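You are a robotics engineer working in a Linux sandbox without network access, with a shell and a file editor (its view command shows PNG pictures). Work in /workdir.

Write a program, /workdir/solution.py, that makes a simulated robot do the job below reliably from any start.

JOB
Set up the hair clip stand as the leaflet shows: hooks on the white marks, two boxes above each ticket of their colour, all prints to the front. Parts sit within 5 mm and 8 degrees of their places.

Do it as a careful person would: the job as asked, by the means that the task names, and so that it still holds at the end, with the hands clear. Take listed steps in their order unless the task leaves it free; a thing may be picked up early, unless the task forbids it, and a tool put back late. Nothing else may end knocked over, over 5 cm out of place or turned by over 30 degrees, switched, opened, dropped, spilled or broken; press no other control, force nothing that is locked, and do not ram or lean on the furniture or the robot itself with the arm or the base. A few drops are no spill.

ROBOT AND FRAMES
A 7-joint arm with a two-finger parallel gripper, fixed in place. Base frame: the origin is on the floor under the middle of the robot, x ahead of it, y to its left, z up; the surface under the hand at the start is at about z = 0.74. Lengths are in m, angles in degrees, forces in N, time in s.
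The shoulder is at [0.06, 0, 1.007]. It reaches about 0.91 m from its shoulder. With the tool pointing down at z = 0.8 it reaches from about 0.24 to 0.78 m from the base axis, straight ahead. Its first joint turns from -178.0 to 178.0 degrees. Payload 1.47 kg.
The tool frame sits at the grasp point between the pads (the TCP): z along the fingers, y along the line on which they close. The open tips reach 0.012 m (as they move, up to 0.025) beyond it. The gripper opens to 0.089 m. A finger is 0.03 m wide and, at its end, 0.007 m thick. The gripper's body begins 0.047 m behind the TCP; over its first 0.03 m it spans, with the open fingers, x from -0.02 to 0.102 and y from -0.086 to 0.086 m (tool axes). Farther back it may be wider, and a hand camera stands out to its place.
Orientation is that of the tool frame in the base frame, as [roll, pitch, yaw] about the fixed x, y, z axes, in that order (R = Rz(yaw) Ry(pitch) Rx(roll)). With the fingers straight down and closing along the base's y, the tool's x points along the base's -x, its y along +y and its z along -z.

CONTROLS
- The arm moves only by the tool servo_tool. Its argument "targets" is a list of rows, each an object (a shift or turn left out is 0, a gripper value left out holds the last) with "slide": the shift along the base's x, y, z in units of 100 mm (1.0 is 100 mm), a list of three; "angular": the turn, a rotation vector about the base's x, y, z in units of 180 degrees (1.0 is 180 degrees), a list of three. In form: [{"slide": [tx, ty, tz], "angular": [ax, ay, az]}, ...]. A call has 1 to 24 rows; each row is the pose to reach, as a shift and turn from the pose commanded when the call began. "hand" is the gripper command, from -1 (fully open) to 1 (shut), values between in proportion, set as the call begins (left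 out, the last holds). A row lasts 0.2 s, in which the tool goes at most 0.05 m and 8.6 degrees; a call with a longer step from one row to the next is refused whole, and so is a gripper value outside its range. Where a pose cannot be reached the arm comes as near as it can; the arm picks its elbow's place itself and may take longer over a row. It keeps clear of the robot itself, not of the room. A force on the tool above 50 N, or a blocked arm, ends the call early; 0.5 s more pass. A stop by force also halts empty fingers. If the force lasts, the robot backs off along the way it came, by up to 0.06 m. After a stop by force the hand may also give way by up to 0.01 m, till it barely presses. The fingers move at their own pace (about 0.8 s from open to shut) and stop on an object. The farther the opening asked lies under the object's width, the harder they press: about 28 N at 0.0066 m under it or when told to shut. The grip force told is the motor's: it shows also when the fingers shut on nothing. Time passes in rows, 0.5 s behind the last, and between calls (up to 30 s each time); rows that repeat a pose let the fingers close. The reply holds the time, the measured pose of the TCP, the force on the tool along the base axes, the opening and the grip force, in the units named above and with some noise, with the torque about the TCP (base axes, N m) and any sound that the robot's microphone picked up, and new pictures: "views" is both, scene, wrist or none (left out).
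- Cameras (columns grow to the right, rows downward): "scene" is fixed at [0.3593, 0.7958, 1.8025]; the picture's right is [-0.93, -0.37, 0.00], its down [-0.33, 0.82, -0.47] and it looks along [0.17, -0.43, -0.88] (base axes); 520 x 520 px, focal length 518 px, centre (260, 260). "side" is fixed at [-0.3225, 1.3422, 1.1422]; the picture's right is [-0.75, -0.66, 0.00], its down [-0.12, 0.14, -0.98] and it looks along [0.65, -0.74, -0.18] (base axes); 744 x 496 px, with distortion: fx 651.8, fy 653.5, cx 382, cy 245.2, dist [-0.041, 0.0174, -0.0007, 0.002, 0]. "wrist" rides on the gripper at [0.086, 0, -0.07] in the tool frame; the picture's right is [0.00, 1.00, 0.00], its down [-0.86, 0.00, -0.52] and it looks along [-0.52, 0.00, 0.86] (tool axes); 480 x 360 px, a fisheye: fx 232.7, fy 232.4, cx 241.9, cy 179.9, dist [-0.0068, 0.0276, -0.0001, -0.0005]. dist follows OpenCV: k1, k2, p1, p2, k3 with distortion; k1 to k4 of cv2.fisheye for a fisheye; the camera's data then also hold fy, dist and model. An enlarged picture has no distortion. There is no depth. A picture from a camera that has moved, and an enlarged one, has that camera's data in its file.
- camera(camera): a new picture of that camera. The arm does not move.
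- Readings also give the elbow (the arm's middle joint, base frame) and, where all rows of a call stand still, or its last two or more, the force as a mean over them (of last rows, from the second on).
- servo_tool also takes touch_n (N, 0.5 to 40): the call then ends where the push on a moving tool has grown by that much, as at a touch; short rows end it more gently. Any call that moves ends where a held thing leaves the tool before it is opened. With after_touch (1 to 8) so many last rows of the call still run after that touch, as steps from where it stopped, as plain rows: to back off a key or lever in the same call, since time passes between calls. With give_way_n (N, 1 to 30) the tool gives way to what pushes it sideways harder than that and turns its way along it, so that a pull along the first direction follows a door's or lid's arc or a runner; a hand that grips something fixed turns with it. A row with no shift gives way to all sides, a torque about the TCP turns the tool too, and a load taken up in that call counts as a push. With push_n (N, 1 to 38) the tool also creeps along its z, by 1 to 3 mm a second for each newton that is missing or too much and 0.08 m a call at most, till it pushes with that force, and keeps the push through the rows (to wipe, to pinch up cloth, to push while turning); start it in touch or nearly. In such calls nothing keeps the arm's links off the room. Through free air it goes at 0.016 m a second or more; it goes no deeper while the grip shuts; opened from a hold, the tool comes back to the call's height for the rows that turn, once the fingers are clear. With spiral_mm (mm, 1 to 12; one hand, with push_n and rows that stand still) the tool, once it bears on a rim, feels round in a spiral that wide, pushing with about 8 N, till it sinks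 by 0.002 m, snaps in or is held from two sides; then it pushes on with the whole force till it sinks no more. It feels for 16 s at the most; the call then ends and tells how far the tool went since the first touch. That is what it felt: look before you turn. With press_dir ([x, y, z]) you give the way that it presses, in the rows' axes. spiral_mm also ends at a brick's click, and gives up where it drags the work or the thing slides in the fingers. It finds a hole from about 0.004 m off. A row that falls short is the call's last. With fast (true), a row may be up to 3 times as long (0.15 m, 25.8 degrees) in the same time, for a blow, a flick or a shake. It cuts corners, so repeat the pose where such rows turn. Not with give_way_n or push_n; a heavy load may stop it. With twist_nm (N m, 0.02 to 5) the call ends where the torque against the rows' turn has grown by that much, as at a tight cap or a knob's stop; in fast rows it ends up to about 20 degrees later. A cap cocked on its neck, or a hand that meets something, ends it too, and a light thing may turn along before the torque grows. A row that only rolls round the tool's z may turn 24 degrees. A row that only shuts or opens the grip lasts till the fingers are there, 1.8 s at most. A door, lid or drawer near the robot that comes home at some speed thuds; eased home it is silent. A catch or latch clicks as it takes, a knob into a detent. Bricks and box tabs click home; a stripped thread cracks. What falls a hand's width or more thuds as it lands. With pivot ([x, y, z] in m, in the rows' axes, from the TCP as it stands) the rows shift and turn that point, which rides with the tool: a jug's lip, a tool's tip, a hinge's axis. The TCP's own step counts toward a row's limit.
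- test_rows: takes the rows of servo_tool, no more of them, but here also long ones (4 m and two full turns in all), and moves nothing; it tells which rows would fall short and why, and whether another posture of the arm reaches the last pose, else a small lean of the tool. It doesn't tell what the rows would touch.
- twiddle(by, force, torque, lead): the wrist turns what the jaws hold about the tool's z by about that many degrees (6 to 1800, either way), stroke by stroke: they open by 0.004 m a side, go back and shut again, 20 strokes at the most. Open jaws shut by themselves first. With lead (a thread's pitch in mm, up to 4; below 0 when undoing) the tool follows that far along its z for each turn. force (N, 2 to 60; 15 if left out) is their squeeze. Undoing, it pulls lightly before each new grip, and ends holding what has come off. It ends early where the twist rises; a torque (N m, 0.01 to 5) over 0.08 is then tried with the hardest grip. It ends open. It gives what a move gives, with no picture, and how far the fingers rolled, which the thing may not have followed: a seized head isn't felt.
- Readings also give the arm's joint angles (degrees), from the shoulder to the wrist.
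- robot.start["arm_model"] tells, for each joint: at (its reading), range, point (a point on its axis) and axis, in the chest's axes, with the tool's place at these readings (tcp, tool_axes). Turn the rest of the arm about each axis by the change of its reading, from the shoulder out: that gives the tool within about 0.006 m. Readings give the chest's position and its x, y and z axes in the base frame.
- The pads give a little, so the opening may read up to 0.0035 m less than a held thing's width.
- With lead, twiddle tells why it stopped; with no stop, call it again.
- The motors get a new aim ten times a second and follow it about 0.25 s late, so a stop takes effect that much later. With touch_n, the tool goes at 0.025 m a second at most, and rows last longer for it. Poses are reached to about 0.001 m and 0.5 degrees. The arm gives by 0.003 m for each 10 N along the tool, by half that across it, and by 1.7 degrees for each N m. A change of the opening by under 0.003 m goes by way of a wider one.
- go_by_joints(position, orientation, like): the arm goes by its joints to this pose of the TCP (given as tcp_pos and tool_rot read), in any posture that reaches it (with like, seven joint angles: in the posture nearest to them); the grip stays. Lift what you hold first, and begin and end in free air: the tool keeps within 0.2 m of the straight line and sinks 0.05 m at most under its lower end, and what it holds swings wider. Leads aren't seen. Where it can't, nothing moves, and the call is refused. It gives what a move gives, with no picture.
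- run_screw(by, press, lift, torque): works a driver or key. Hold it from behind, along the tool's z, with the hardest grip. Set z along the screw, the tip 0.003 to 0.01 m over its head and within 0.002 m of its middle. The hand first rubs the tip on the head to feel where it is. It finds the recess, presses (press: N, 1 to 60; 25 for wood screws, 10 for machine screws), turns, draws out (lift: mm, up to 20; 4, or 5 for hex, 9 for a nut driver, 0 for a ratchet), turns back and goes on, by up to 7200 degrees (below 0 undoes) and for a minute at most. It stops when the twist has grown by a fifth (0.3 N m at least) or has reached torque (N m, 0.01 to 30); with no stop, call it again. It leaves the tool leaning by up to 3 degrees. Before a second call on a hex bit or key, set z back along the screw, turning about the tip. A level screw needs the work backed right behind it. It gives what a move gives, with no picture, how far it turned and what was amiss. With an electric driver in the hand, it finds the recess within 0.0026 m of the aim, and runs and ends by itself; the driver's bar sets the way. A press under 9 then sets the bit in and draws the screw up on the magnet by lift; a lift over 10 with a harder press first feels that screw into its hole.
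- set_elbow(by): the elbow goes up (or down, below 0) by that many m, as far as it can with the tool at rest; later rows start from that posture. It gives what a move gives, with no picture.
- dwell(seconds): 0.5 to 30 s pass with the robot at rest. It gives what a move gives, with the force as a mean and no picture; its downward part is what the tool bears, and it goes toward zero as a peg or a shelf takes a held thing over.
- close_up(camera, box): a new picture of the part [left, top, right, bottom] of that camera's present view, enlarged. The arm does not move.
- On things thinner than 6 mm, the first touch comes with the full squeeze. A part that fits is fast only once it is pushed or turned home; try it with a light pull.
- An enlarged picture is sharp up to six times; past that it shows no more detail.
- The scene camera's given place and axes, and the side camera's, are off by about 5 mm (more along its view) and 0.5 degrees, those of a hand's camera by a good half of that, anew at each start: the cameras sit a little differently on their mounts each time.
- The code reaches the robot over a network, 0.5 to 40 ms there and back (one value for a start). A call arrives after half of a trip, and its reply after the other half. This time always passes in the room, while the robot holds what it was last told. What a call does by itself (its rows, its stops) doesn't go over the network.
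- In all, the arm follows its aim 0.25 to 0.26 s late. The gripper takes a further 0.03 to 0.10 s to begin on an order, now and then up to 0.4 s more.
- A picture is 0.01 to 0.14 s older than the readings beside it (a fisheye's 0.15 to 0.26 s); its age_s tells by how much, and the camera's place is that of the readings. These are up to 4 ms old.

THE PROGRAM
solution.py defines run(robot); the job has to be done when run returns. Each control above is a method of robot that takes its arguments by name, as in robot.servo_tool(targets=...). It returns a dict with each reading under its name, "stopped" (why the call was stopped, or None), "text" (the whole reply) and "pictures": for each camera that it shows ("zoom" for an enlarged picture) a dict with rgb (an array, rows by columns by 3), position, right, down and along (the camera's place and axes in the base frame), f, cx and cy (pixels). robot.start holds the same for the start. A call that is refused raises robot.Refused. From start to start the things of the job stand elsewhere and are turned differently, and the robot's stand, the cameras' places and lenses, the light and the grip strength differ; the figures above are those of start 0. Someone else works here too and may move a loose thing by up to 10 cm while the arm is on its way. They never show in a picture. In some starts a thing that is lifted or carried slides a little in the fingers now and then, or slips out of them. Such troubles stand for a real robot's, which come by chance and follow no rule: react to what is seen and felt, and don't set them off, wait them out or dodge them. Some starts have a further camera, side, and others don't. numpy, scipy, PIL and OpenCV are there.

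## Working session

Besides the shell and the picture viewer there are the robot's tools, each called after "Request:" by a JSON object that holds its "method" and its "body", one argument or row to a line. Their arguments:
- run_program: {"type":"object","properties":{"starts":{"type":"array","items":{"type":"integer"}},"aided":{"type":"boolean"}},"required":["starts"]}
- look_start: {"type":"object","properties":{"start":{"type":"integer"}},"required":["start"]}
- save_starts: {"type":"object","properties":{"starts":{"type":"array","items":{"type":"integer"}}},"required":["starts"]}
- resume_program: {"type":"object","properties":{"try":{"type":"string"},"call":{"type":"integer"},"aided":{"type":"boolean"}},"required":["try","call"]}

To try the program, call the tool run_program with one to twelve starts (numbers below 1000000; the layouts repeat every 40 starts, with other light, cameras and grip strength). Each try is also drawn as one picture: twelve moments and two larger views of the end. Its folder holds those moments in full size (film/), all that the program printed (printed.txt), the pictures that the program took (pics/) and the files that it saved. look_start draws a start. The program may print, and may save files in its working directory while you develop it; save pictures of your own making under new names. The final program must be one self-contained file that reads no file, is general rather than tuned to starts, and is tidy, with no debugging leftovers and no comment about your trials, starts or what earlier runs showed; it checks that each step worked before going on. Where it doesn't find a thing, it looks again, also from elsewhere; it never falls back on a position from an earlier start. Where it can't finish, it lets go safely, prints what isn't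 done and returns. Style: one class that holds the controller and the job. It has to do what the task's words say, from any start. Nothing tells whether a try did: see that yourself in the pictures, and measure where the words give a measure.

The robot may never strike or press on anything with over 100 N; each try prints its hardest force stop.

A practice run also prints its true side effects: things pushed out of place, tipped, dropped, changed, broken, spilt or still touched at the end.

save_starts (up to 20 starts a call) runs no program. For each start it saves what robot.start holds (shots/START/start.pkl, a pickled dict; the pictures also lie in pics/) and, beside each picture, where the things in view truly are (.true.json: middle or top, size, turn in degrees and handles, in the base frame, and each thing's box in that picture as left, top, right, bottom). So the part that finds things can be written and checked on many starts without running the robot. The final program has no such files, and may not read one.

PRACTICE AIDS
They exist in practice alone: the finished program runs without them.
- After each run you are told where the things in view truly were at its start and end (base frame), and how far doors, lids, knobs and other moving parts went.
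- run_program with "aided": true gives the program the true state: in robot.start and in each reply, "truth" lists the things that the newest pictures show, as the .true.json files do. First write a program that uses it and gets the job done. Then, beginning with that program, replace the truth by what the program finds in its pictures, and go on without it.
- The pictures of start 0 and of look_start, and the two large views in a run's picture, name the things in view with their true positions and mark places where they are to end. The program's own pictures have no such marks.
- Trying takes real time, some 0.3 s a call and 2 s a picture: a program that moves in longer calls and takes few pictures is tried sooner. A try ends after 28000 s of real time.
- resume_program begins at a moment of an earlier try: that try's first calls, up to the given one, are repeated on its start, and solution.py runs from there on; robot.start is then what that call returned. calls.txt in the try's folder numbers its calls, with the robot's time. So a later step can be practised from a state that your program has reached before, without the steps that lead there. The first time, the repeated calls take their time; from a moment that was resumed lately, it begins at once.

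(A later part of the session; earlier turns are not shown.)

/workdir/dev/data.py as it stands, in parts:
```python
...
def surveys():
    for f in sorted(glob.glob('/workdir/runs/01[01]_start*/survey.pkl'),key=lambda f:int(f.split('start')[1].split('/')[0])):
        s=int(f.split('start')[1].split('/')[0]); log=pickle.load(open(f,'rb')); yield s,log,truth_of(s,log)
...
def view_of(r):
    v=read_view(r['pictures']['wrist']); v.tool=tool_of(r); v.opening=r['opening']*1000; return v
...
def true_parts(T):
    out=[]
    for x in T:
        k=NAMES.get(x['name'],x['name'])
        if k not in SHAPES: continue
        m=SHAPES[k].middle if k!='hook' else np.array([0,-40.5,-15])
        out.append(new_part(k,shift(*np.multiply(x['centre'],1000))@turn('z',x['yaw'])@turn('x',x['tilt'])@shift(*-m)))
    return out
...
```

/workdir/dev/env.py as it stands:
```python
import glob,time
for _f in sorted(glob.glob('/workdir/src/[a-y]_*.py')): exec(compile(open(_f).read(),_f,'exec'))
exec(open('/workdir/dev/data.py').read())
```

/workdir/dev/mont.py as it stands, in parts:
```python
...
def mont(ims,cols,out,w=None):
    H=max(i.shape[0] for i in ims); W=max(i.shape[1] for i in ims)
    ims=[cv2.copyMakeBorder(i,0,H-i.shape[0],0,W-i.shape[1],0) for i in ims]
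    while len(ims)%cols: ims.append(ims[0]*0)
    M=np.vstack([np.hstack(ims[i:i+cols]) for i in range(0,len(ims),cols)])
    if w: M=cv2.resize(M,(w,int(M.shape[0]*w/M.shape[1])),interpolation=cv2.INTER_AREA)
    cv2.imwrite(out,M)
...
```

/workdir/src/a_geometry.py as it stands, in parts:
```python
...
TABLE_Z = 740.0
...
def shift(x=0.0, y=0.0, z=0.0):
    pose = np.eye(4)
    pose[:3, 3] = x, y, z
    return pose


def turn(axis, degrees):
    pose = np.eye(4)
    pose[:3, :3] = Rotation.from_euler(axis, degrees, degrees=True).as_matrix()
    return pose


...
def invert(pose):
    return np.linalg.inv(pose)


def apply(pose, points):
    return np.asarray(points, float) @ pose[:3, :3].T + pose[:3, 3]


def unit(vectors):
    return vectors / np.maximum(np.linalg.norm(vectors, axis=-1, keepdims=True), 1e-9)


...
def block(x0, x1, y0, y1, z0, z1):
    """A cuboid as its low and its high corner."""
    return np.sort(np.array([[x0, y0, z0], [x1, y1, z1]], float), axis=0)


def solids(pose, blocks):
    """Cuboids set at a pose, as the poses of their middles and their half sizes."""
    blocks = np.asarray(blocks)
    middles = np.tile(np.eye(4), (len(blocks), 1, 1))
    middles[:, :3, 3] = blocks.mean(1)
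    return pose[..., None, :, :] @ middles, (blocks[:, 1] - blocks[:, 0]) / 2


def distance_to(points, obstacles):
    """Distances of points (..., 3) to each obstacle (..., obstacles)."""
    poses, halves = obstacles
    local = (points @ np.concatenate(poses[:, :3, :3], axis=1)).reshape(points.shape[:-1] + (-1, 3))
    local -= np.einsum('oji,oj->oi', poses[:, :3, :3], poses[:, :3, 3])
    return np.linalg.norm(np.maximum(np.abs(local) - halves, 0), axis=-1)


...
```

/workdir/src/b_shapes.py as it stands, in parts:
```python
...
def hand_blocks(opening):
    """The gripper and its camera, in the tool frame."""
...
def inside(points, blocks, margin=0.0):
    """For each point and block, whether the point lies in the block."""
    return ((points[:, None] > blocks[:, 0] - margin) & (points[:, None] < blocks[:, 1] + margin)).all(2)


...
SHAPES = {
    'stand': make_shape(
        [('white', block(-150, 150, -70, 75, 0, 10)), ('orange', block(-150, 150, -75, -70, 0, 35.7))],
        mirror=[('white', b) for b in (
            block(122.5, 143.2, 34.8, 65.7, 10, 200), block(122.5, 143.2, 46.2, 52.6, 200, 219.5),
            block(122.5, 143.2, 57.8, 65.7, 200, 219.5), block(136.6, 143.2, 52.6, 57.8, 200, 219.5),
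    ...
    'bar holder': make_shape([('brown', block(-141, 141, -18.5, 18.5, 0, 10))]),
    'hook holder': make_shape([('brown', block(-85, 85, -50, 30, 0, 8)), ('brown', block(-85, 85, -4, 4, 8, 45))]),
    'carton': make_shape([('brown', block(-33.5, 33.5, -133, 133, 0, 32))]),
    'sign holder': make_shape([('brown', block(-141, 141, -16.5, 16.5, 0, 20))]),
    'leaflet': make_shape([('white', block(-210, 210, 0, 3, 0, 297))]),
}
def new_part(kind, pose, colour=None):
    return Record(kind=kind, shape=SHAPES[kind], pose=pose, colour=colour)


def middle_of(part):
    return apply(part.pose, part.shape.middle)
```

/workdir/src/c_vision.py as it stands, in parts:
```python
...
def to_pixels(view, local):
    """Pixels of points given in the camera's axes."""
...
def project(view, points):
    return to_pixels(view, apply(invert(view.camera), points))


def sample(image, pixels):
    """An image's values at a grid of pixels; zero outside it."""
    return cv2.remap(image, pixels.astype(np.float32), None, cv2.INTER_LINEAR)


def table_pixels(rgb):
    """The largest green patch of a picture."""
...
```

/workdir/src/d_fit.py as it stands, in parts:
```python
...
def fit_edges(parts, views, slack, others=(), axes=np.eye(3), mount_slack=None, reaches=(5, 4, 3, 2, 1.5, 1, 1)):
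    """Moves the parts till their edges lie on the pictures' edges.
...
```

View /workdir/v/m.png

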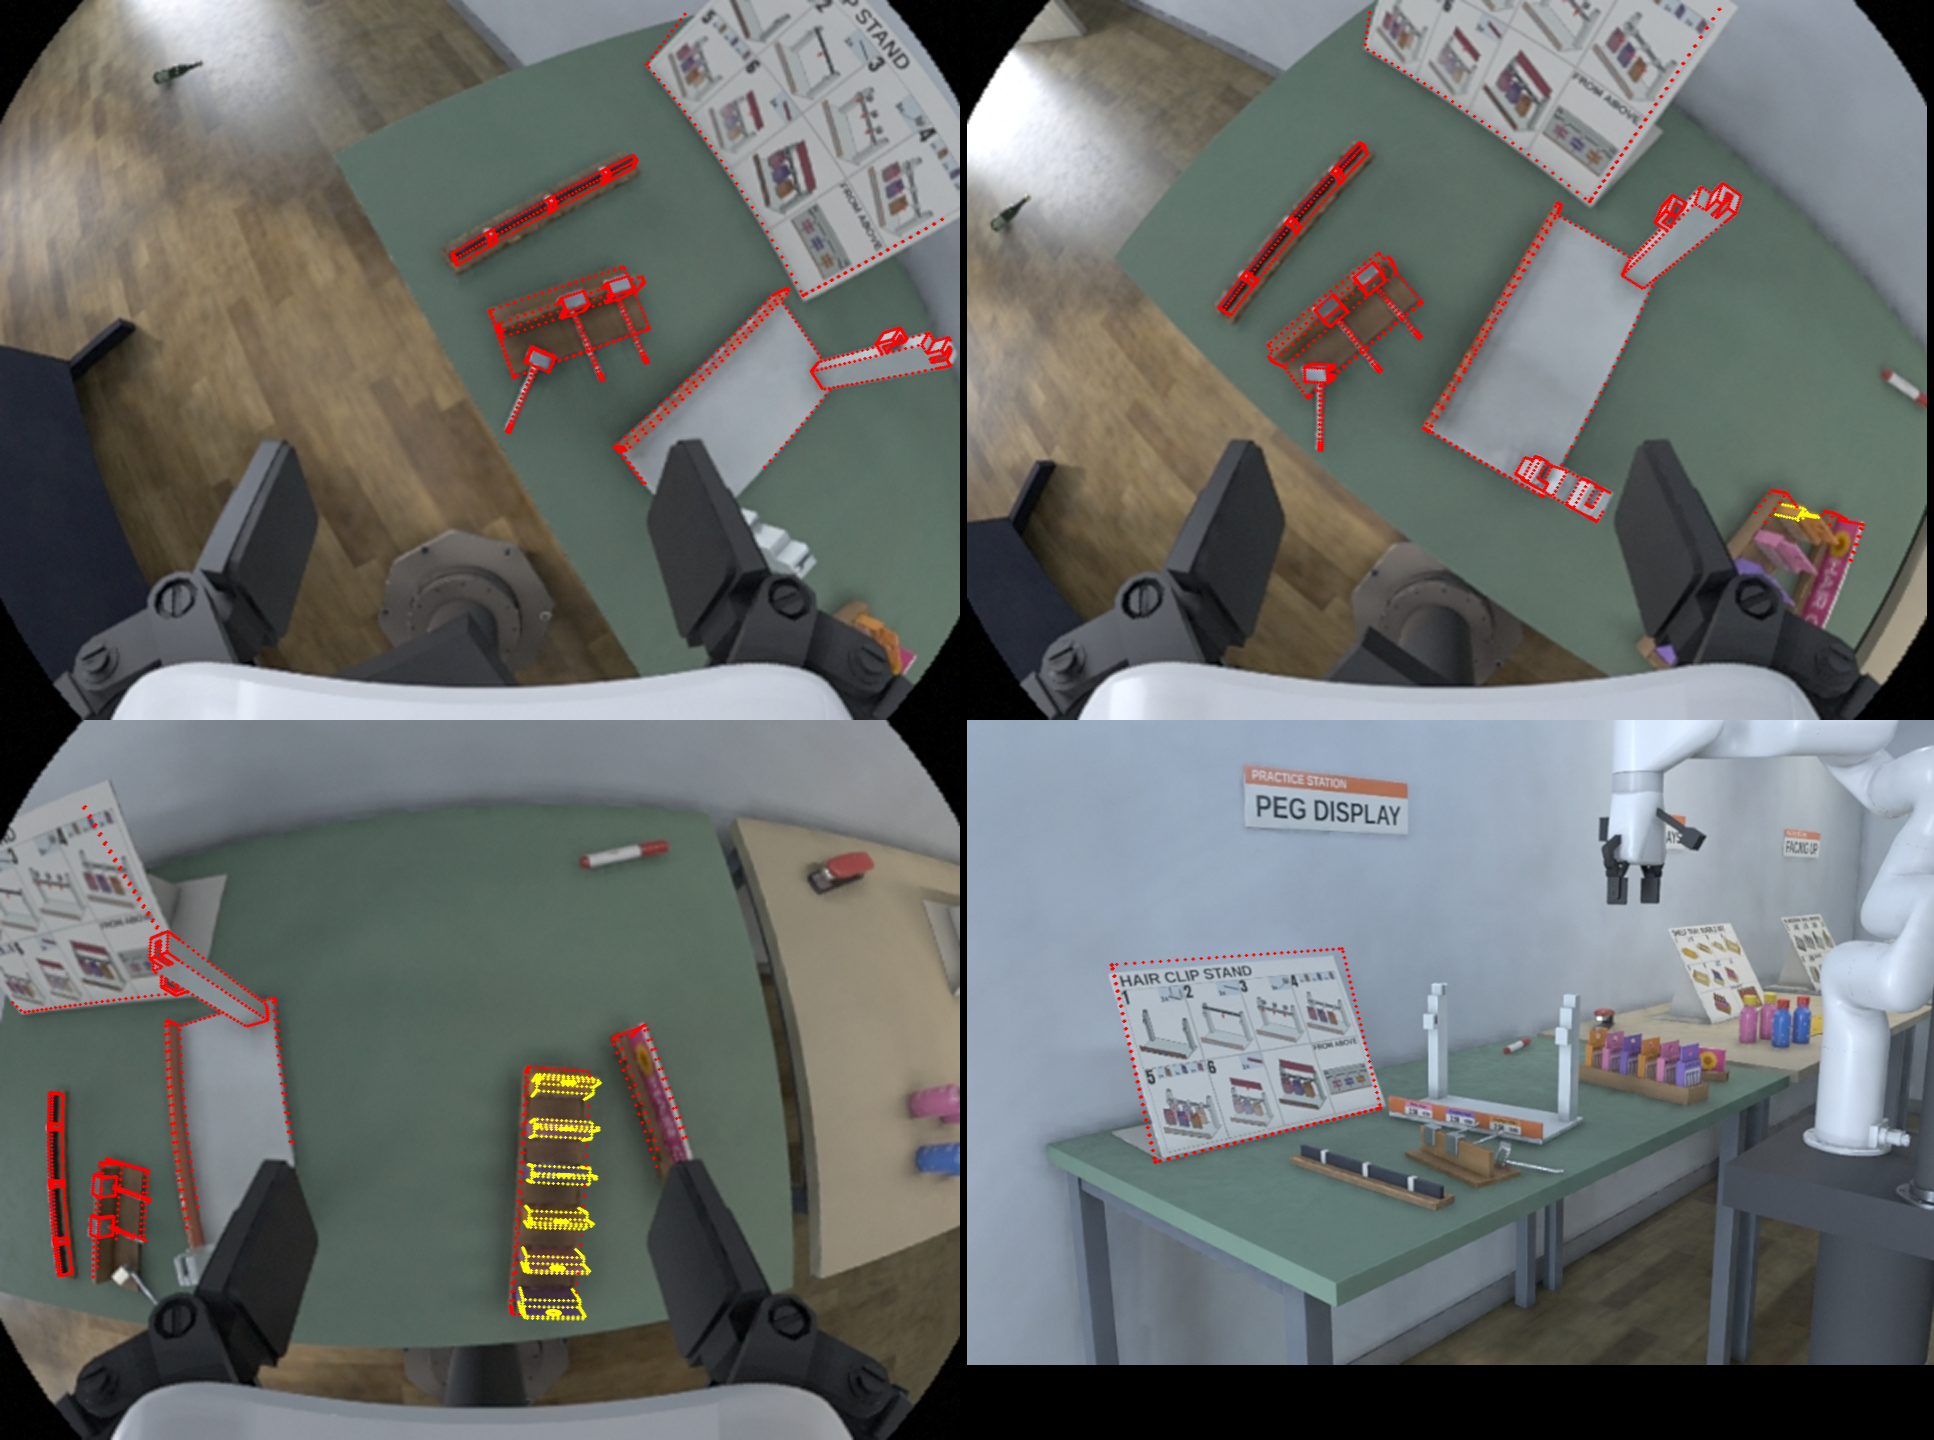

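```bash
cd /workdir; sed -i "s/block(-210, 210, 0, 3, 0, 297)/block(-220, 220, 0, 3, 0, 300)/" src/b_shapes.py
cat > src/e_find.py <<'E'
# ---------------------------------------------------------------- finding by colours

# Each colour as log(red / green), log(blue / green) and log(brightness), against the table's.
PALETTE = [('table', 0.02, 0.0, -0.1), ('white', 0.17, 0.17, 0.45), ('black', 0.1, 0.17, -1.2),
           ('brown', 0.45, -0.17, -0.35), ('orange', 0.66, -0.08, 0.1), ('orange', 0.72, -0.5, 0.0),
           ('purple', 0.45, 0.66, -0.1), ('pink', 0.76, 0.4, 0.1), ('magenta', 1.15, 0.6, -0.2)]
BOX_COLOURS = ('pink', 'purple', 'orange')


def colour_maps(view, table_rgb):
    """For each colour, how well each pixel matches it, from 0 to 1."""
    logs = np.log((cv2.GaussianBlur(view.rgb, (0, 0), 0.7).astype(np.float32) + 4) / (np.float32(table_rgb) + 4))
    red, blue, light = logs[..., 0] - logs[..., 1], logs[..., 2] - logs[..., 1], logs.mean(2)
    misses = np.array([np.sqrt((red - r) ** 2 + (blue - b) ** 2 + 0.06 * (light - l) ** 2) for _, r, b, l in PALETTE])
    shares = np.exp((misses.min(0) - misses) / 0.04)
    maps = {}
    for (name, *_), share in zip(PALETTE, shares / shares.sum(0)):
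        maps[name] = maps.get(name, 0) + share
    maps['sign'] = maps['magenta'] + maps['white'] + maps['pink']
    return maps


def open_pixels(view, covered=()):
    """1 where the view shows the room, 0 on the hand, on the covered parts and off the lens."""
    rows, columns = np.indices(view.rgb.shape[:2])
    mask = np.ones(rows.shape, np.float32)
    if view.fisheye is not None:
        mask[np.hypot(columns - view.centre[0], rows - view.centre[1]) > 1.04 * view.focal[0]] = 0
    grid = np.array(list(itertools.product(np.linspace(0, 1, 5), repeat=3)))
    bodies = [(view.tool, hand_blocks(view.opening)[np.r_[0, 5:13]])] + [(p.pose, p.shape.blocks) for p in covered]
    for pose, blocks in bodies:
        for low, high in blocks:
            local = apply(invert(view.camera) @ pose, low - 2 + grid * (high - low + 4))
            if (local[:, 2] > 5).any():
                pixels = np.clip(to_pixels(view, local[local[:, 2] > 5]), -5000, 5000).astype(np.int32)
                cv2.fillConvexPoly(mask, cv2.convexHull(pixels), 0)
    return mask


def colour_template(shape, rest, colour, gap):
    """Points in and around a resting part, on a few levels: (point, colour, weight)."""
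    random = np.random.default_rng(0)
    points, colours = [], []
    for (low, high), own in zip(shape.blocks, shape.colours):
        count = int(10 * np.sqrt(np.prod(np.sort(high - low)[1:]))) * (own is not None)
        points += list(random.uniform(low, high, (count, 3)))
        colours += [colour if own == 'own' else own] * count
    for a, b, _ in shape.rods:
        count = int(4 * np.linalg.norm(b - a))
        points += list(np.linspace(a, b, count))
        colours += ['white'] * count
    points, colours = apply(rest, points), np.array(colours)
    top, spacing = points[:, 2].max() - 1, max(3, np.ptp(points[:, 2]) / 8)
    levels = top - np.round((top - points[:, 2]) / spacing) * spacing
    points[:, 2] = np.maximum(levels, points[:, 2].min() + 4)
    angles = random.uniform(0, 2 * np.pi, len(points))
    around = points + np.c_[np.cos(angles), np.sin(angles), 0 * angles] * random.uniform(gap, 3 * gap, (len(points), 1))
    within = inside(apply(invert(rest), points), shape.body, 1.5).any(1)
    outside = ~inside(apply(invert(rest), around), shape.body, gap).any(1)
    template = []
    for group, valid, sign in ((points, within, 1), (around, outside, -1)):
        chosen = random.permutation(np.nonzero(valid)[0])[:90]
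        template += [(group[i], colours[i], sign / len(chosen)) for i in chosen]
    return template


def colour_evidence(views, grid, colours):
    """For each colour, how much more the views show of it than of bare table at the grid's points."""
    totals, count = dict.fromkeys(colours, 0), 0
    for view in views:
        pixels = project(view, grid)
        visible = sample(view.open, pixels)
        table = sample(view.colours['table'], pixels)
        count += visible
        for colour in colours:
            totals[colour] += visible * (sample(view.colours[colour], pixels) - 0.5 * table)
    return {colour: total / np.maximum(count, min(2, len(views))) for colour, total in totals.items()}


def colour_search(views, template, centre, radius, step, yaws, count):
    """The best few (score, pose) for a template, turned and set within a square about the centre."""
    points = np.array([point for point, _, _ in template])
    half, rim = int(radius / step), int(np.hypot(points[:, 0], points[:, 1]).max() / step) + 2
    ticks = np.arange(-half - rim, half + rim + 1) * step
    xs, ys = np.meshgrid(centre[0] + ticks, centre[1] + ticks, indexing='ij')
    evidence = {z: colour_evidence(views, np.dstack([xs, ys, np.full(xs.shape, z)]),
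                                   {colour for point, colour, _ in template if point[2] == z})
                for z in np.unique(points[:, 2])}
    layers = [evidence[point[2]][colour] for point, colour, _ in template]
    size = 2 * half + 1
    scores = np.zeros((len(yaws), size, size), np.float32)
    for score, yaw in zip(scores, yaws):
        cells = np.round(apply(turn('z', yaw), points)[:, :2] / step).astype(int) + rim
        for (i, j), layer, (_, _, weight) in zip(cells, layers, template):
            cv2.scaleAdd(layer[i:i + size, j:j + size], weight, score, score)
    found = []
    for _ in range(count):
        k, i, j = np.unravel_index(scores.argmax(), scores.shape)
        found.append((scores[k, i, j], shift(xs[i + rim, 0], ys[0, j + rim]) @ turn('z', yaws[k])))
        alike = np.abs((yaws - yaws[k] + 180) % 360 - 180) < 30
        span = int(20 / step)
        scores[alike, max(0, i - span):i + span + 1, max(0, j - span):j + span + 1] = -9
    return found


def candidates(views, kind, rest, centre, radius, colour=None, count=4):
    """Likely places of a part that rests in the given way, best first, each with its `score`."""
    shape, step = SHAPES[kind], min(radius / 60 + 1, 4 if kind == 'hook' else 8)
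    rest = shift(*-apply(rest, shape.middle)[:2], TABLE_Z) @ rest
    coarse, fine = (colour_template(shape, rest, colour, gap) for gap in (max(4, step), 4))
    parts = []
    for _, pose in colour_search(views, coarse, centre, radius, step, np.arange(0, 360, 4), count):
        yaws = np.degrees(np.arctan2(pose[1, 0], pose[0, 0])) + np.arange(-8, 8.1, 1)
        (score, pose), = colour_search(views, fine, pose[:2, 3], 14, 2, yaws, 1)
        parts.append(new_part(kind, pose @ rest, colour))
        parts[-1].score = score
    return sorted(parts, key=lambda part: -part.score)


E
cat > /tmp/t.py <<'E'
exec(open('dev/env.py').read())
REST={'stand':np.eye(4),'leaflet':turn('x',-25),'carton':np.eye(4),'hook holder':np.eye(4),'sign':shift(z=4),'bar':shift(z=13),'bar holder':np.eye(4),'box':shift(z=4)}
for s,log,T in surveys():
    V=[view_of(r) for r in log]; P=true_parts(T)
    tr=np.median(np.concatenate([v.rgb[table_pixels(v.rgb)] for v in V]),0)
    for v in V: v.colours=colour_maps(v,np.median(v.rgb[table_pixels(v.rgb)],0)); v.open=open_pixels(v)
    c=np.mean([v.camera[:2,3] for v in V],0)*1.3
    out=f'{s}:'; t=time.time()
    for k,col in [(k,None) for k in REST if k!='box']+[('box',c_) for c_ in BOX_COLOURS]:
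        C=candidates(V,k,REST[k],c,750,col,4 if k!='box' else 6)
        G=[p for p in P if p.kind==k]
        err=lambda p:min([np.linalg.norm((middle_of(p)-middle_of(g))[:2]) for g in G],default=-1)
        out+=f' {col or k}['+' '.join(f'{p.score:.2f}/{err(p):.0f}' for i,p in enumerate(C) if all(np.linalg.norm(middle_of(p)-middle_of(q))>8 for q in C[:i]))+']'
        if k=='leaflet':
            fit_edges(C[:1],V,[20,20,1,10,.1,5],axes=C[0].pose[:3,:3]@turn('x',25)[:3,:3],reaches=(15,10,8,5,3,2,2)); out+=f" lean {Rotation.from_matrix(C[0].pose[:3,:3]).as_euler('xyz',degrees=True)[0]:.0f} z {C[0].pose[2,3]:.0f} s {C[0].support:.2f}"
    print(out,f'{time.time()-t:.0f}s',flush=True)
    if s>=17: break
E
python3 /tmp/t.py
```

```text
0: stand[0.47/48 0.45/32 0.45/53 0.44/17] leaflet[0.21/-1 0.21/-1 0.18/-1 0.18/-1] lean -28 z 744 s 0.15 carton[0.71/24 0.69/14 0.61/20] hook holder[0.43/35 0.42/23 0.41/23 0.32/40] sign[0.42/435 0.38/31 0.37/54 0.37/21] bar[0.43/6 0.38/28 0.32/25] bar holder[1.10/-1 1.00/-1] pink[0.70/3 0.58/15 0.50/3] purple[0.71/5 0.61/17 0.45/3] orange[0.54/4 0.49/4 0.43/8 0.41/14] 5s
1: stand[0.71/3 0.60/12 0.40/95 0.39/27] leaflet[0.24/-1 0.23/-1 0.20/-1 0.19/-1] lean -36 z 755 s 0.17 carton[0.72/656 0.66/672 0.51/5] hook holder[0.41/173 0.41/34 0.38/14 0.31/712] sign[0.40/2 0.39/21 0.35/54] bar[0.53/7 0.41/34 0.35/38] bar holder[0.96/-1] pink[0.56/17 0.55/6 0.46/12] purple[0.70/5 0.65/15] orange[0.67/178 0.59/211 0.56/277 0.52/149] 6s
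4: stand[0.67/2 0.60/24 0.50/8 0.44/17] leaflet[0.22/-1 0.22/-1 0.20/-1] lean -22 z 737 s 0.13 carton[0.83/652 0.83/651 0.73/667 0.56/11] hook holder[0.45/152 0.43/155 0.38/28 0.36/207] sign[0.42/24 0.41/53 0.39/4] bar[0.67/3 0.57/26 0.41/22] bar holder[1.23/-1] pink[0.67/4 0.62/13 0.62/16] purple[0.66/17 0.66/4 0.47/4] orange[0.44/15 0.41/2 0.40/11 0.37/6] 6s
7: stand[0.48/4 0.44/39 0.43/20 0.41/14] leaflet[0.25/-1 0.22/-1 0.21/-1 0.20/-1] lean -28 z 743 s 0.08 carton[0.80/686 0.76/706 0.68/8 0.61/27] hook holder[0.44/206 0.40/208 0.39/218 0.37/215] sign[0.31/22 0.29/741 0.25/751 0.20/43] bar[0.63/5 0.42/28 0.39/22] bar holder[1.13/-1] pink[0.72/5 0.60/13 0.58/13 0.39/22] purple[0.68/6 0.48/11 0.44/4] orange[0.57/7 0.50/13 0.40/19 0.40/6] 6s
17: stand[0.56/8 0.50/23 0.49/28 0.46/14] leaflet[0.22/-1 0.22/-1 0.21/-1 0.20/-1] lean -36 z 755 s 0.11 carton[0.87/551 0.86/550 0.79/572 0.63/14] hook holder[0.44/143 0.40/25 0.37/152 0.37/199] sign[0.43/7 0.38/39 0.37/75] bar[0.69/6 0.46/25 0.32/81] bar holder[1.27/-1 1.10/-1] pink[0.70/9 0.66/17 0.40/2] purple[0.66/3 0.60/10 0.46/3] orange[0.52/9 0.41/4 0.40/23 0.39/11] 6s
```

```bash
cd /workdir; python3 - <<'E'
s=open('src/e_find.py').read()
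a=s.index("    within = inside(apply(invert(rest), points)"); b=s.index("def colour_search")
s=s[:a]+'''    valid = (inside(apply(invert(rest), points), shape.body, 1.5).any(1)
             & ~inside(apply(invert(rest), around), shape.body, gap).any(1))
    chosen = random.permutation(np.nonzero(valid)[0])[:90]
    return [(group[i], (colours[i], within), 1 / len(chosen))
            for i in chosen for group, within in ((points, True), (around, False))]


def colour_evidence(views, grid, keys):
    """For each (colour, within), how well the grid's points fit being in or out of such a thing.

    A point through which any view shows bare table is empty.
    """
    pixels = [project(view, grid) for view in views]
    visible = np.array([sample(view.open, at) for view, at in zip(views, pixels)])

    def shown(colour):
        return visible * np.array([sample(view.colours[colour], at) for view, at in zip(views, pixels)])

    empty, count = shown('table').max(0), np.maximum(visible.sum(0), 1)
    return {(colour, within): shown(colour).sum(0) / count - 0.5 * empty if within
            else 0.5 * empty - (shown(colour) + 1 - visible).min(0) for colour, within in keys}


'''+s[b:]
s=s.replace("""{colour for point, colour, _ in template if point[2] == z}""","""{key for point, key, _ in template if point[2] == z}""").replace("layers = [evidence[point[2]][colour] for point, colour, _ in template]","layers = [evidence[point[2]][key] for point, key, _ in template]")
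s=s.replace("count = int(10 * np.sqrt","count = int(20 * np.sqrt")
open('src/e_find.py','w').write(s)
E
cat > /tmp/t2.py <<'E'
exec(open('dev/env.py').read())
COL=dict(table=(60,110,60),white=(255,255,255),black=(0,0,0),brown=(30,70,120),orange=(0,140,255),purple=(200,40,110),pink=(180,140,255),magenta=(120,0,220))
ims=[]
for s,log,T in surveys():
    if s in (0,7,23,25,34,35):
        for k in (1,3):
            v=view_of(log[k]); m=colour_maps(v,np.median(v.rgb[table_pixels(v.rgb)],0)); o=open_pixels(v)
            ims.append((sum(m[c][...,None]*COL[c] for c in COL)*o[...,None]+(1-o[...,None])*128).astype(np.uint8))
mont(ims,4,'v/m.png')
E
python3 /tmp/t2.py; python3 /tmp/t.py
```

```text
0: stand[0.94/2 0.61/33 0.61/51 0.53/77] leaflet[0.45/-1 0.42/-1 0.40/-1] lean -22 z 738 s 0.29 carton[1.08/4 1.00/22] hook holder[0.97/705 0.94/701 0.94/694 0.70/144] sign[0.76/21 0.75/4] bar[0.72/4 0.53/35 0.52/26] bar holder[1.08/-1 0.98/-1] pink[0.85/3 0.74/5 0.67/3] purple[0.86/5 0.66/1] orange[0.77/3 0.69/2 0.60/163 0.48/12] 7s
1: stand[1.11/5 0.80/12 0.56/35 0.49/106] leaflet[0.41/-1 0.37/-1 0.35/-1 0.32/-1] lean -26 z 742 s 0.41 carton[1.04/4 0.88/38 0.87/36] hook holder[0.68/710 0.49/134 0.47/153 0.46/131] sign[0.80/11 0.77/2 0.65/47] bar[0.93/4 0.74/24 0.69/58] bar holder[1.02/-1 0.87/-1] pink[0.91/4 0.75/10 0.70/5 0.59/14] purple[0.91/5 0.74/4] orange[0.74/4 0.69/4 0.58/11] 7s
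4: stand[0.92/5 0.61/78 0.61/45 0.55/102] leaflet[0.46/-1 0.42/-1 0.42/-1 0.38/-1] lean -25 z 739 s 0.30 carton[1.04/4 0.95/14 0.90/23] hook holder[0.67/177 0.62/131 0.59/132 0.58/120] sign[0.78/7] bar[0.86/3 0.70/28] bar holder[1.32/-1 1.03/-1] pink[1.00/6 0.66/16 0.62/2] purple[0.86/3 0.86/4 0.85/9 0.42/13] orange[0.79/296 0.76/4 0.63/307 0.56/9 0.53/167] 7s
7: stand[0.89/4 0.83/15 0.60/55 0.50/34] leaflet[0.44/-1 0.42/-1 0.42/-1 0.38/-1] lean -25 z 740 s 0.34 carton[0.99/6 0.95/36 0.90/24] hook holder[0.58/153 0.58/164 0.56/151 0.55/156] sign[0.63/751 0.50/769 0.50/863] bar[1.01/3 0.81/30] bar holder[1.28/-1 1.01/-1] pink[0.91/5 0.61/7 0.47/140] purple[0.86/4 0.72/7] orange[0.77/6 0.61/8 0.55/32 0.53/13] 7s
17: stand[0.96/5 0.69/6 0.59/56] leaflet[0.48/-1 0.47/-1 0.44/-1 0.42/-1] lean -25 z 740 s 0.39 carton[1.07/6 0.96/22] hook holder[0.92/651 0.91/648 0.68/159 0.60/103] sign[0.70/2 0.65/20] bar[0.97/6 0.72/26] bar holder[1.40/-1] pink[0.91/5 0.62/2] purple[0.78/2 0.74/2] orange[0.82/4 0.80/199 0.75/199 0.57/7] 7s
```

View /workdir/v/m.png

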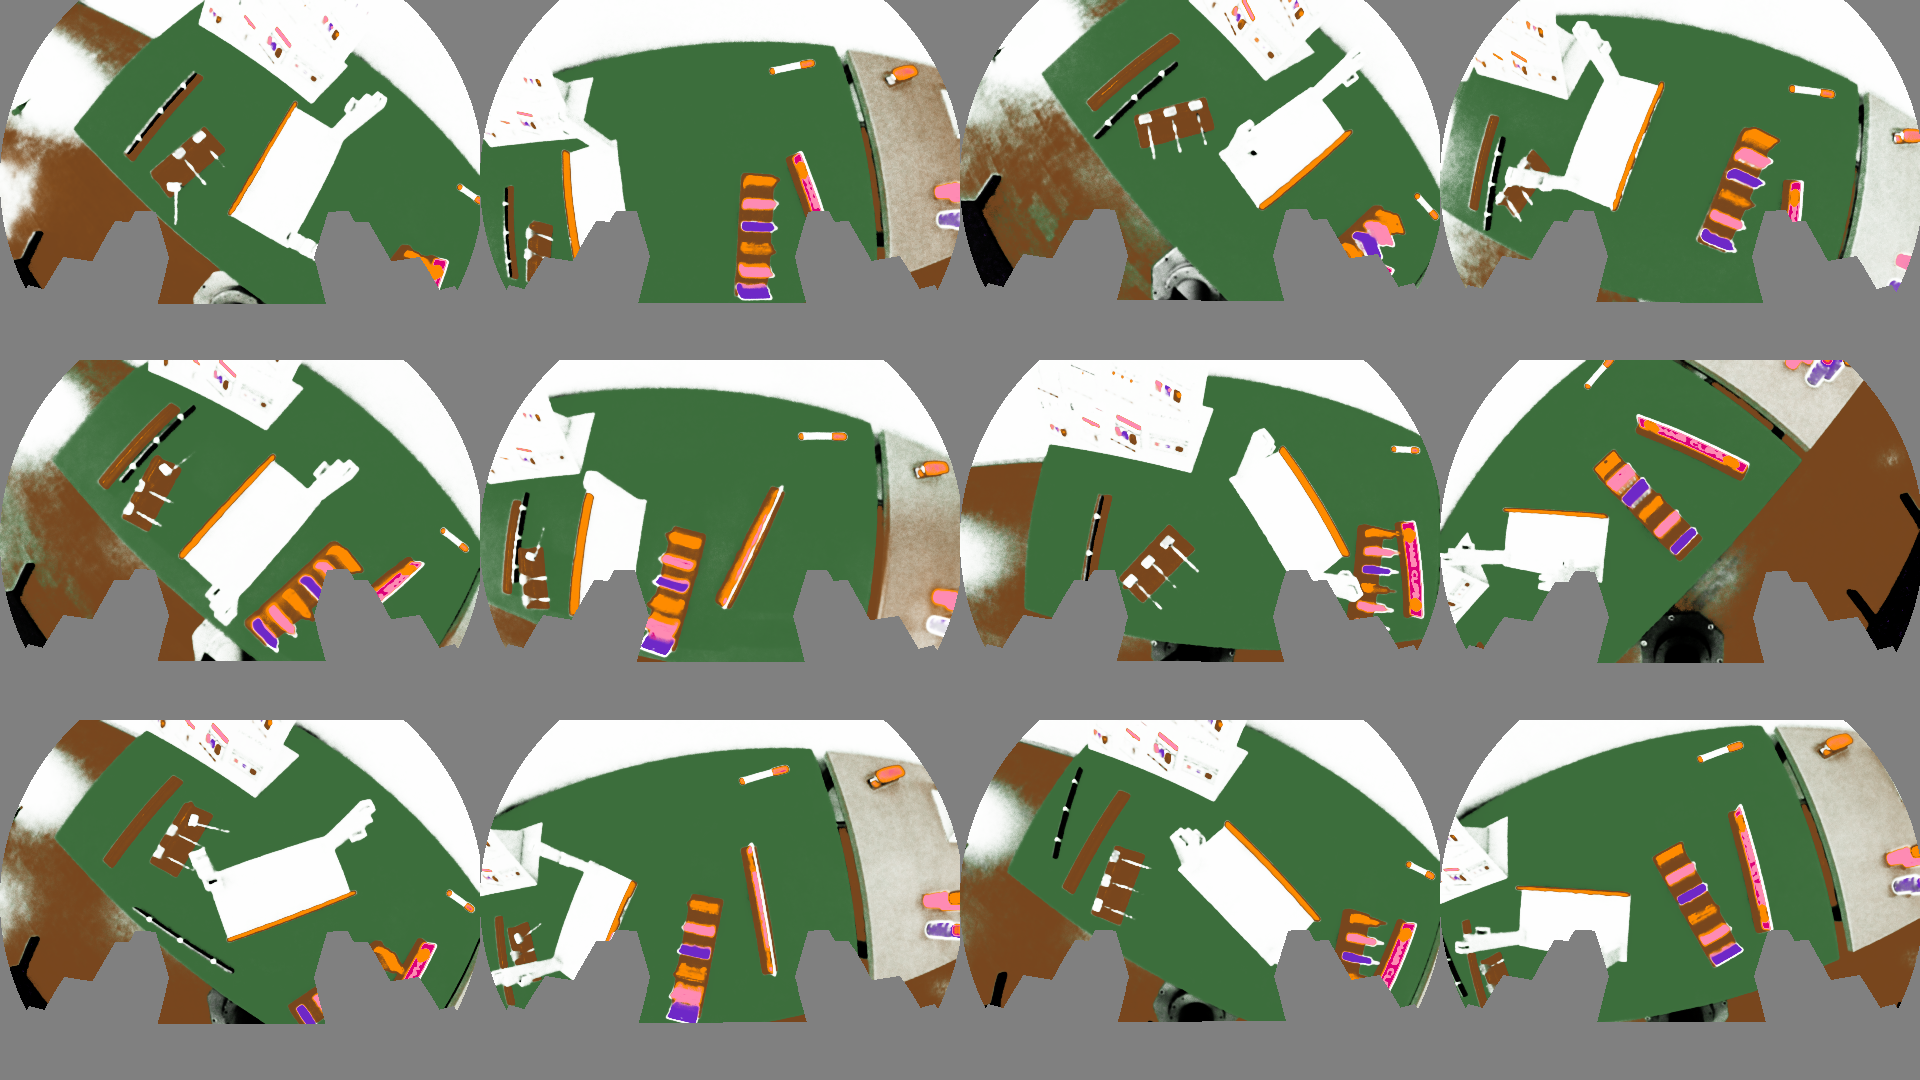

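```bash
cd /workdir; python3 - <<'E'
s=open('src/e_find.py').read()
s=s.replace("('orange', 0.66, -0.08, 0.1), ('orange', 0.72, -0.5, 0.0)","('red', 0.66, -0.08, 0.1), ('orange', 0.7, -0.48, 0.0)")
a=s.index("def colour_maps"); b=s.index("def open_pixels")
s=s[:a]+'''def colour_maps(rgb, usual_table):
    """For each colour, how well each pixel matches it (0 to 1), judged against the table nearby."""
    logs = np.log(cv2.GaussianBlur(rgb, (0, 0), 0.7).astype(np.float32) + 4)
    table = table_pixels(rgb)
    typical = np.median(logs[table], axis=0) if table.mean() > 0.03 else np.log(np.float32(usual_table) + 4)
    weight = cv2.erode(table.astype(np.float32), np.ones((7, 7)))[..., None]
    nearby = cv2.blur(cv2.blur(np.dstack([(logs - typical) * weight, weight]), (71, 71)), (71, 71))
    logs = logs - typical - nearby[..., :3] / (nearby[..., 3:] + 0.05)
    red, blue, light = logs[..., 0] - logs[..., 1], logs[..., 2] - logs[..., 1], logs.mean(2)
    misses = np.array([np.sqrt((red - r) ** 2 + (blue - b) ** 2 + 0.06 * (light - l) ** 2) for _, r, b, l in PALETTE])
    shares = np.exp((misses.min(0) - misses) / 0.04)
    maps = dict(zip([name for name, *_ in PALETTE], shares / shares.sum(0)))
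    maps['sign'] = maps['magenta'] + maps['pink'] + maps['red'] + 0.8 * maps['white']
    return maps


'''+s[b:]
a=s.index("def colour_template"); b=s.index("def colour_evidence")
s=s[:a]+'''def colour_template(shape, rest, colour, gap):
    """Pairs of points just in and just out of a resting part, on a few levels: (point, (colour, within))."""
    random = np.random.default_rng(0)
    pieces = [(own, random.uniform(low, high, (800, 3))) for (low, high), own in zip(shape.blocks, shape.colours) if own]
    pieces += [('white', a + random.uniform(size=(800, 1)) * (b - a)) for a, b, _ in shape.rods]
    pieces = [(colour if own == 'own' else own, apply(rest, points)) for own, points in pieces]
    heights = np.concatenate([points[:, 2] for _, points in pieces])
    top, spacing = heights.max() - 1, max(3, np.ptp(heights) / 8)
    widths = np.array([np.linalg.norm(np.ptp(points[:, :2], axis=0)) for _, points in pieces])
    template = []
    for (own, points), width in zip(pieces, widths):
        points[:, 2] = np.maximum(top - np.round((top - points[:, 2]) / spacing) * spacing, heights.min() + 3)
        around = points + unit(random.normal(size=points.shape) * [1, 1, 0]) * random.uniform(gap, 3 * gap, (800, 1))
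        valid = (inside(apply(invert(rest), points), shape.body, 1.5).any(1)
                 & ~inside(apply(invert(rest), around), shape.body, gap).any(1))
        for i in np.nonzero(valid)[0][:round(90 * width / widths.sum())]:
            template += [(points[i], (own, True)), (around[i], (own, False))]
    return template


'''+s[b:]
a=s.index("def colour_search")
s=s[:a]+'''def colour_search(views, template, centre, radius, step, yaws, count, allowed):
    """The best few (score, pose) for a template, turned and set at allowed places about the centre."""
    points = np.array([point for point, _ in template])
    half, rim = int(radius / step), int(np.hypot(points[:, 0], points[:, 1]).max() / step) + 2
    size, ticks = 2 * half + 1, np.arange(-half - rim, half + rim + 1) * step
    grid = np.dstack(np.meshgrid(centre[0] + ticks, centre[1] + ticks, [0], indexing='ij'))
    evidence = {z: colour_evidence(views, grid + [0, 0, z], {key for point, key in template if point[2] == z})
                for z in np.unique(points[:, 2])}
    layers = [evidence[point[2]][key] for point, key in template]
    places = grid[rim:-rim, rim:-rim]
    scores = np.tile(np.where(allowed(places + [0, 0, TABLE_Z]), 0, -9).astype(np.float32), (len(yaws), 1, 1))
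    for score, yaw in zip(scores, yaws):
        cells = np.round(apply(turn('z', yaw), points)[:, :2] / step).astype(int) + rim
        for (i, j), layer in zip(cells, layers):
            cv2.scaleAdd(layer[i:i + size, j:j + size], 2 / len(layers), score, score)
    found = []
    for _ in range(count):
        k, i, j = np.unravel_index(scores.argmax(), scores.shape)
        found.append((scores[k, i, j], shift(*places[i, j]) @ turn('z', yaws[k])))
        alike, span = np.abs((yaws - yaws[k] + 180) % 360 - 180) < 30, int(24 / step)
        scores[alike, max(0, i - span):i + span + 1, max(0, j - span):j + span + 1] = -9
    return found


def candidates(views, kind, colour, rest, centre, radius, allowed, count):
    """Likely places of a part that rests in the given way, each with its colour `score`."""
    shape, step = SHAPES[kind], min(radius / 60 + 1, 4 if kind == 'hook' else 8)
    rest = shift(*-apply(rest, shape.middle)[:2], TABLE_Z) @ rest
    coarse, fine = (colour_template(shape, rest, colour, gap) for gap in (max(4, step), 4))
    parts = []
    for score, pose in colour_search(views, coarse, centre, radius, step, np.arange(0, 360, 4), count, allowed):
        if score > 0.1:
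            yaws = np.degrees(np.arctan2(pose[1, 0], pose[0, 0])) + np.arange(-8, 8.1, 1)
            (score, pose), = colour_search(views, fine, pose[:2, 3], 14, 2, yaws, 1, allowed)
            parts.append(new_part(kind, pose @ rest, colour))
            parts[-1].score = score
    return parts


def table_outline(views):
    """The corners of the table top as the views show it."""
    ticks = np.arange(-1200, 1201, 10.0)
    grid = np.dstack(np.meshgrid(ticks, ticks, [TABLE_Z], indexing='ij'))
    green = colour_evidence(views, grid, [('table', True)])['table', True] > 0.25
    _, labels, stats, _ = cv2.connectedComponentsWithStats(cv2.erode(green.astype(np.uint8), np.ones((3, 3))))
    cells = grid[labels == 1 + stats[1:, cv2.CC_STAT_AREA].argmax()]
    return cv2.convexHull(cells[:, :2].astype(np.float32))[:, 0]


def on_table(points, corners, margin):
    """Which points lie over the table, at least the margin in from its edge."""
    inward = unit(np.roll(corners, -1, axis=0) - corners)[:, ::-1] * [-1, 1]
    return (points[..., :2] @ inward.T - (corners * inward).sum(1) > margin).all(-1)


def bodies_of(parts):
    """The parts' collision blocks as obstacles."""
    return tuple(map(np.concatenate, zip(*[solids(part.pose, part.shape.body) for part in parts])))


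'''
open('src/e_find.py','w').write(s)
s=open('src/b_shapes.py').read()
s=s.replace("('orange', block(-150, 150, -75","('red', block(-150, 150, -75").replace("('brown', block(-85, 85, -4, 4, 8, 45))","(None, block(-85, 85, -4, 4, 8, 45))")
open('src/b_shapes.py','w').write(s)
E
cat > /tmp/t.py <<'E'
exec(open('dev/env.py').read())
REST={'stand':np.eye(4),'leaflet':turn('x',-25),'carton':np.eye(4),'sign':shift(z=4),'sign holder':np.eye(4),'hook holder':np.eye(4),'bar holder':np.eye(4),'bar':shift(z=13),'box':shift(z=4)}
for s,log,T in surveys():
    if s%2!=int(sys.argv[1]) and 0: continue
    V=[view_of(r) for r in log]; P=true_parts(T)
    for v in V: v.colours=colour_maps(v.rgb,[70,85,75]); v.open=open_pixels(v)
    hull=table_outline(V); c=(hull.min(0)+hull.max(0))/2; rad=np.ptp(hull,axis=0).max()/2
    out=f'{s}:'; t=time.time(); found=[]
    for k,col in [(k,None) for k in REST if k!='box']+[('box',c_) for c_ in BOX_COLOURS]:
        off=[p for p in found if not (k=='sign holder' and p.kind=='sign') and not (k=='bar' and p.kind=='bar holder') and not (k=='box' and p.kind=='carton')]
        al=lambda pts:on_table(pts,hull,10)&((distance_to(pts+[0,0,5],bodies_of(off)).min(-1)>8) if off else True)
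        if k=='sign holder': C=candidates(V,k,col,REST[k],middle_of(found[-1]),130,al,4)
        else: C=candidates(V,k,col,REST[k],c,rad,al,4 if k!='box' else 6)
        for p in C: fit_edges([p],V,[5,5,2,.1,.1,3],[q for q in found if q.kind in('stand','leaflet')],reaches=(6,4,2,1.5))
        C.sort(key=lambda p:-p.score-p.support)
        C=[p for i,p in enumerate(C) if all(np.linalg.norm(middle_of(p)-middle_of(q))>8 for q in C[:i])]
        G=[p for p in P if p.kind==k]
        err=lambda p:min([np.linalg.norm((middle_of(p)-middle_of(g))[:2]) for g in G],default=-1)
        out+=f' {(col or k)[:2]+k[-1]}['+' '.join(f'{p.score*100:.0f}+{p.support*100:.0f}/{err(p):.0f}' for p in C[:2+(k=='box')])+']'
        found+=C[:1+(k=='box')]
        if k=='stand': fit_edges(C[:1],V,[10,10,.5,.05,.05,5],mount_slack=[3,3,3,.4,.4,.4],reaches=(6,4,3,2,1,1))
        if k in('stand','leaflet'):
            for v in V: v.open=open_pixels(v,found)
    print(out,f'{time.time()-t:.0f}s',flush=True)
E
python3 /tmp/t.py 0
```

```text
0: std[89+75/2 57+40/25] let[40+29/-1 38+28/-1] can[106+64/3 106+50/29] sin[59+66/3 54+50/33] sir[123+78/2 108+70/20] hor[112+65/4] bar[100+85/-1 72+69/-1] bar[58+77/5 48+50/18] pix[86+66/5 62+70/2] pux[89+74/2 88+64/8 55+56/3] orx[65+77/1 65+55/8] 8s
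1: std[107+65/4 44+35/24] let[38+29/-1 39+24/-1] can[109+62/3 96+49/34] sin[73+74/2 66+57/13] sir[103+70/3 91+63/14] hor[121+60/3 83+41/37] bar[80+64/-1 58+56/-1] bar[81+85/3 70+62/18] pix[89+50/4 51+64/3 56+47/10] pux[90+63/3 55+62/3 40+53/17] orx[61+58/3 41+71/4 46+43/12] 9s
4: std[104+83/4 65+46/17] let[42+29/-1 42+29/-1] can[110+77/3 105+49/32] sin[70+75/4 65+48/28] sir[92+76/3 83+65/17] hor[110+62/5 77+62/34] bar[133+95/-1 105+77/-1] bar[68+83/6 55+55/24] pix[97+67/5 57+67/3 75+47/14] pux[84+70/5 82+70/2 83+63/14] orx[71+61/6 59+58/17 44+63/3] 8s
7: std[94+66/4 62+42/22] let[38+28/-1 38+22/-1] can[101+79/2 92+66/20] sin[35+71/4 31+40/62] sir[70+74/1 60+43/90] hor[115+57/3 76+41/29] bar[31+45/-1 35+36/-1] bar[20+40/942 17+37/955] pix[89+76/2 59+66/2 57+46/25] pux[79+64/2 70+53/3 57+46/17] orx[76+69/2 46+70/3 56+45/27] 8s
17: std[85+75/4 53+36/47] let[39+24/-1 40+21/-1] can[111+76/1 99+53/29] sin[61+75/0 57+39/20] sir[105+84/1 95+73/15] hor[55+40/638 50+35/587] bar[40+34/-1 41+30/-1] bar[22+40/1062 18+40/1075] pix[85+65/2 57+58/0] pux[85+75/1 58+66/1] orx[54+67/1 45+46/12 44+42/10] 8s
18: std[91+75/2 59+41/18] let[43+26/-1 41+26/-1] can[112+70/1 99+57/18] sin[66+68/2 63+48/29] sir[99+84/2 87+76/14] hor[117+56/1 81+37/44] bar[133+93/-1 105+67/-1] bar[63+79/3 50+59/45] pix[98+48/2 57+65/3 45+38/28] pux[93+70/3 62+65/2 51+43/7] orx[72+62/2 46+67/2 52+43/16] 9s
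21: std[88+83/2 61+51/16] let[45+27/-1 45+24/-1] can[118+84/2 100+59/31] sin[79+78/1 76+64/25] sir[112+71/2 97+70/15] hor[125+63/-1 82+47/-1] bar[128+95/-1 100+78/-1] bar[64+88/3 54+74/6] pix[84+71/2 52+68/2 49+55/9] pux[68+70/2 38+52/34] orx[89+67/2 57+69/3 62+61/14] 8s
23: std[42+42/98 50+21/66] let[42+21/-1 43+19/-1] can[76+35/195 66+35/179] sin[39+45/172 48+34/139] sir[41+44/166 40+40/154] hor[47+34/598 47+34/565] bar[46+34/-1 39+36/-1] bar[20+32/931 19+31/908] pix[35+60/127 33+54/124 31+17/46] pux[18+52/118 27+25/49 26+20/52] orx[31+38/44 34+30/43 10+29/102] 7s
25: std[93+79/4 55+34/38] let[41+30/-1 37+31/-1] can[108+79/1 76+38/552] sin[43+78/2 39+57/27] sir[79+81/-1 62+51/-1] hor[113+75/1 77+55/34] bar[117+83/1 90+74/28] bar[65+84/1 43+65/45] pix[91+66/3 79+73/2] pux[90+71/1 88+73/3] orx[60+80/2 64+74/2 45+50/13] 8s
30: std[94+76/4 65+26/41] let[42+44/-1 44+40/-1] can[110+72/1 102+44/31] sin[74+78/0 74+66/19] sir[106+85/1 90+77/17] hor[121+66/1 88+47/27] bar[100+78/2 75+65/29] bar[62+81/2 46+59/46] pix[93+59/1 59+72/1 54+49/14] pux[90+70/1 70+62/2] orx[77+61/1 49+73/0 57+51/11] 9s
31: std[103+80/1 62+37/21] let[40+28/-1 44+22/-1] can[120+73/0 106+56/24] sin[71+68/2 65+60/18] sir[121+72/2 105+64/12] hor[124+60/0 87+45/59] bar[135+87/1 109+74/8] bar[91+75/3 76+57/13] pix[87+62/1 57+67/1 53+41/19] pux[74+75/1 83+66/3] orx[66+60/1 42+71/4 58+50/8] 8s
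34: std[96+79/3 39+44/25] let[42+32/-1 42+28/-1] can[119+83/1 105+57/30] sin[74+86/1 69+62/18] sir[116+74/1 101+63/13] hor[125+71/-1 72+55/-1] bar[129+95/-1 102+74/-1] bar[88+92/2 77+73/18] pix[93+66/1 68+72/1 54+43/22] pux[88+79/1 77+76/1] orx[84+83/1 58+73/1 60+48/14] 9s
35: std[93+79/0 56+47/22] let[41+27/-1 39+25/-1] can[115+83/2 103+62/28] sin[76+82/3 74+70/35] sir[110+90/3 93+80/12] hor[120+67/3 81+50/42] bar[132+95/3 105+87/14] bar[89+83/4 70+62/86] pix[91+70/3 86+70/3 60+57/16] pux[94+71/3 86+69/4] orx[70+78/2 73+70/3 52+49/16] 9s
37: std[75+66/5 56+42/26] let[48+32/-1 41+25/-1] can[96+78/1 96+51/29] sin[72+70/2 75+53/16] sir[112+84/1 96+76/15] hor[119+64/-1 81+54/-1] bar[132+95/-1 103+80/-1] bar[64+83/4 58+60/20] pix[74+67/10 72+61/1 60+44/11] pux[77+62/3 85+53/2 65+54/17] orx[65+71/3 57+66/1 54+37/18] 8s
```

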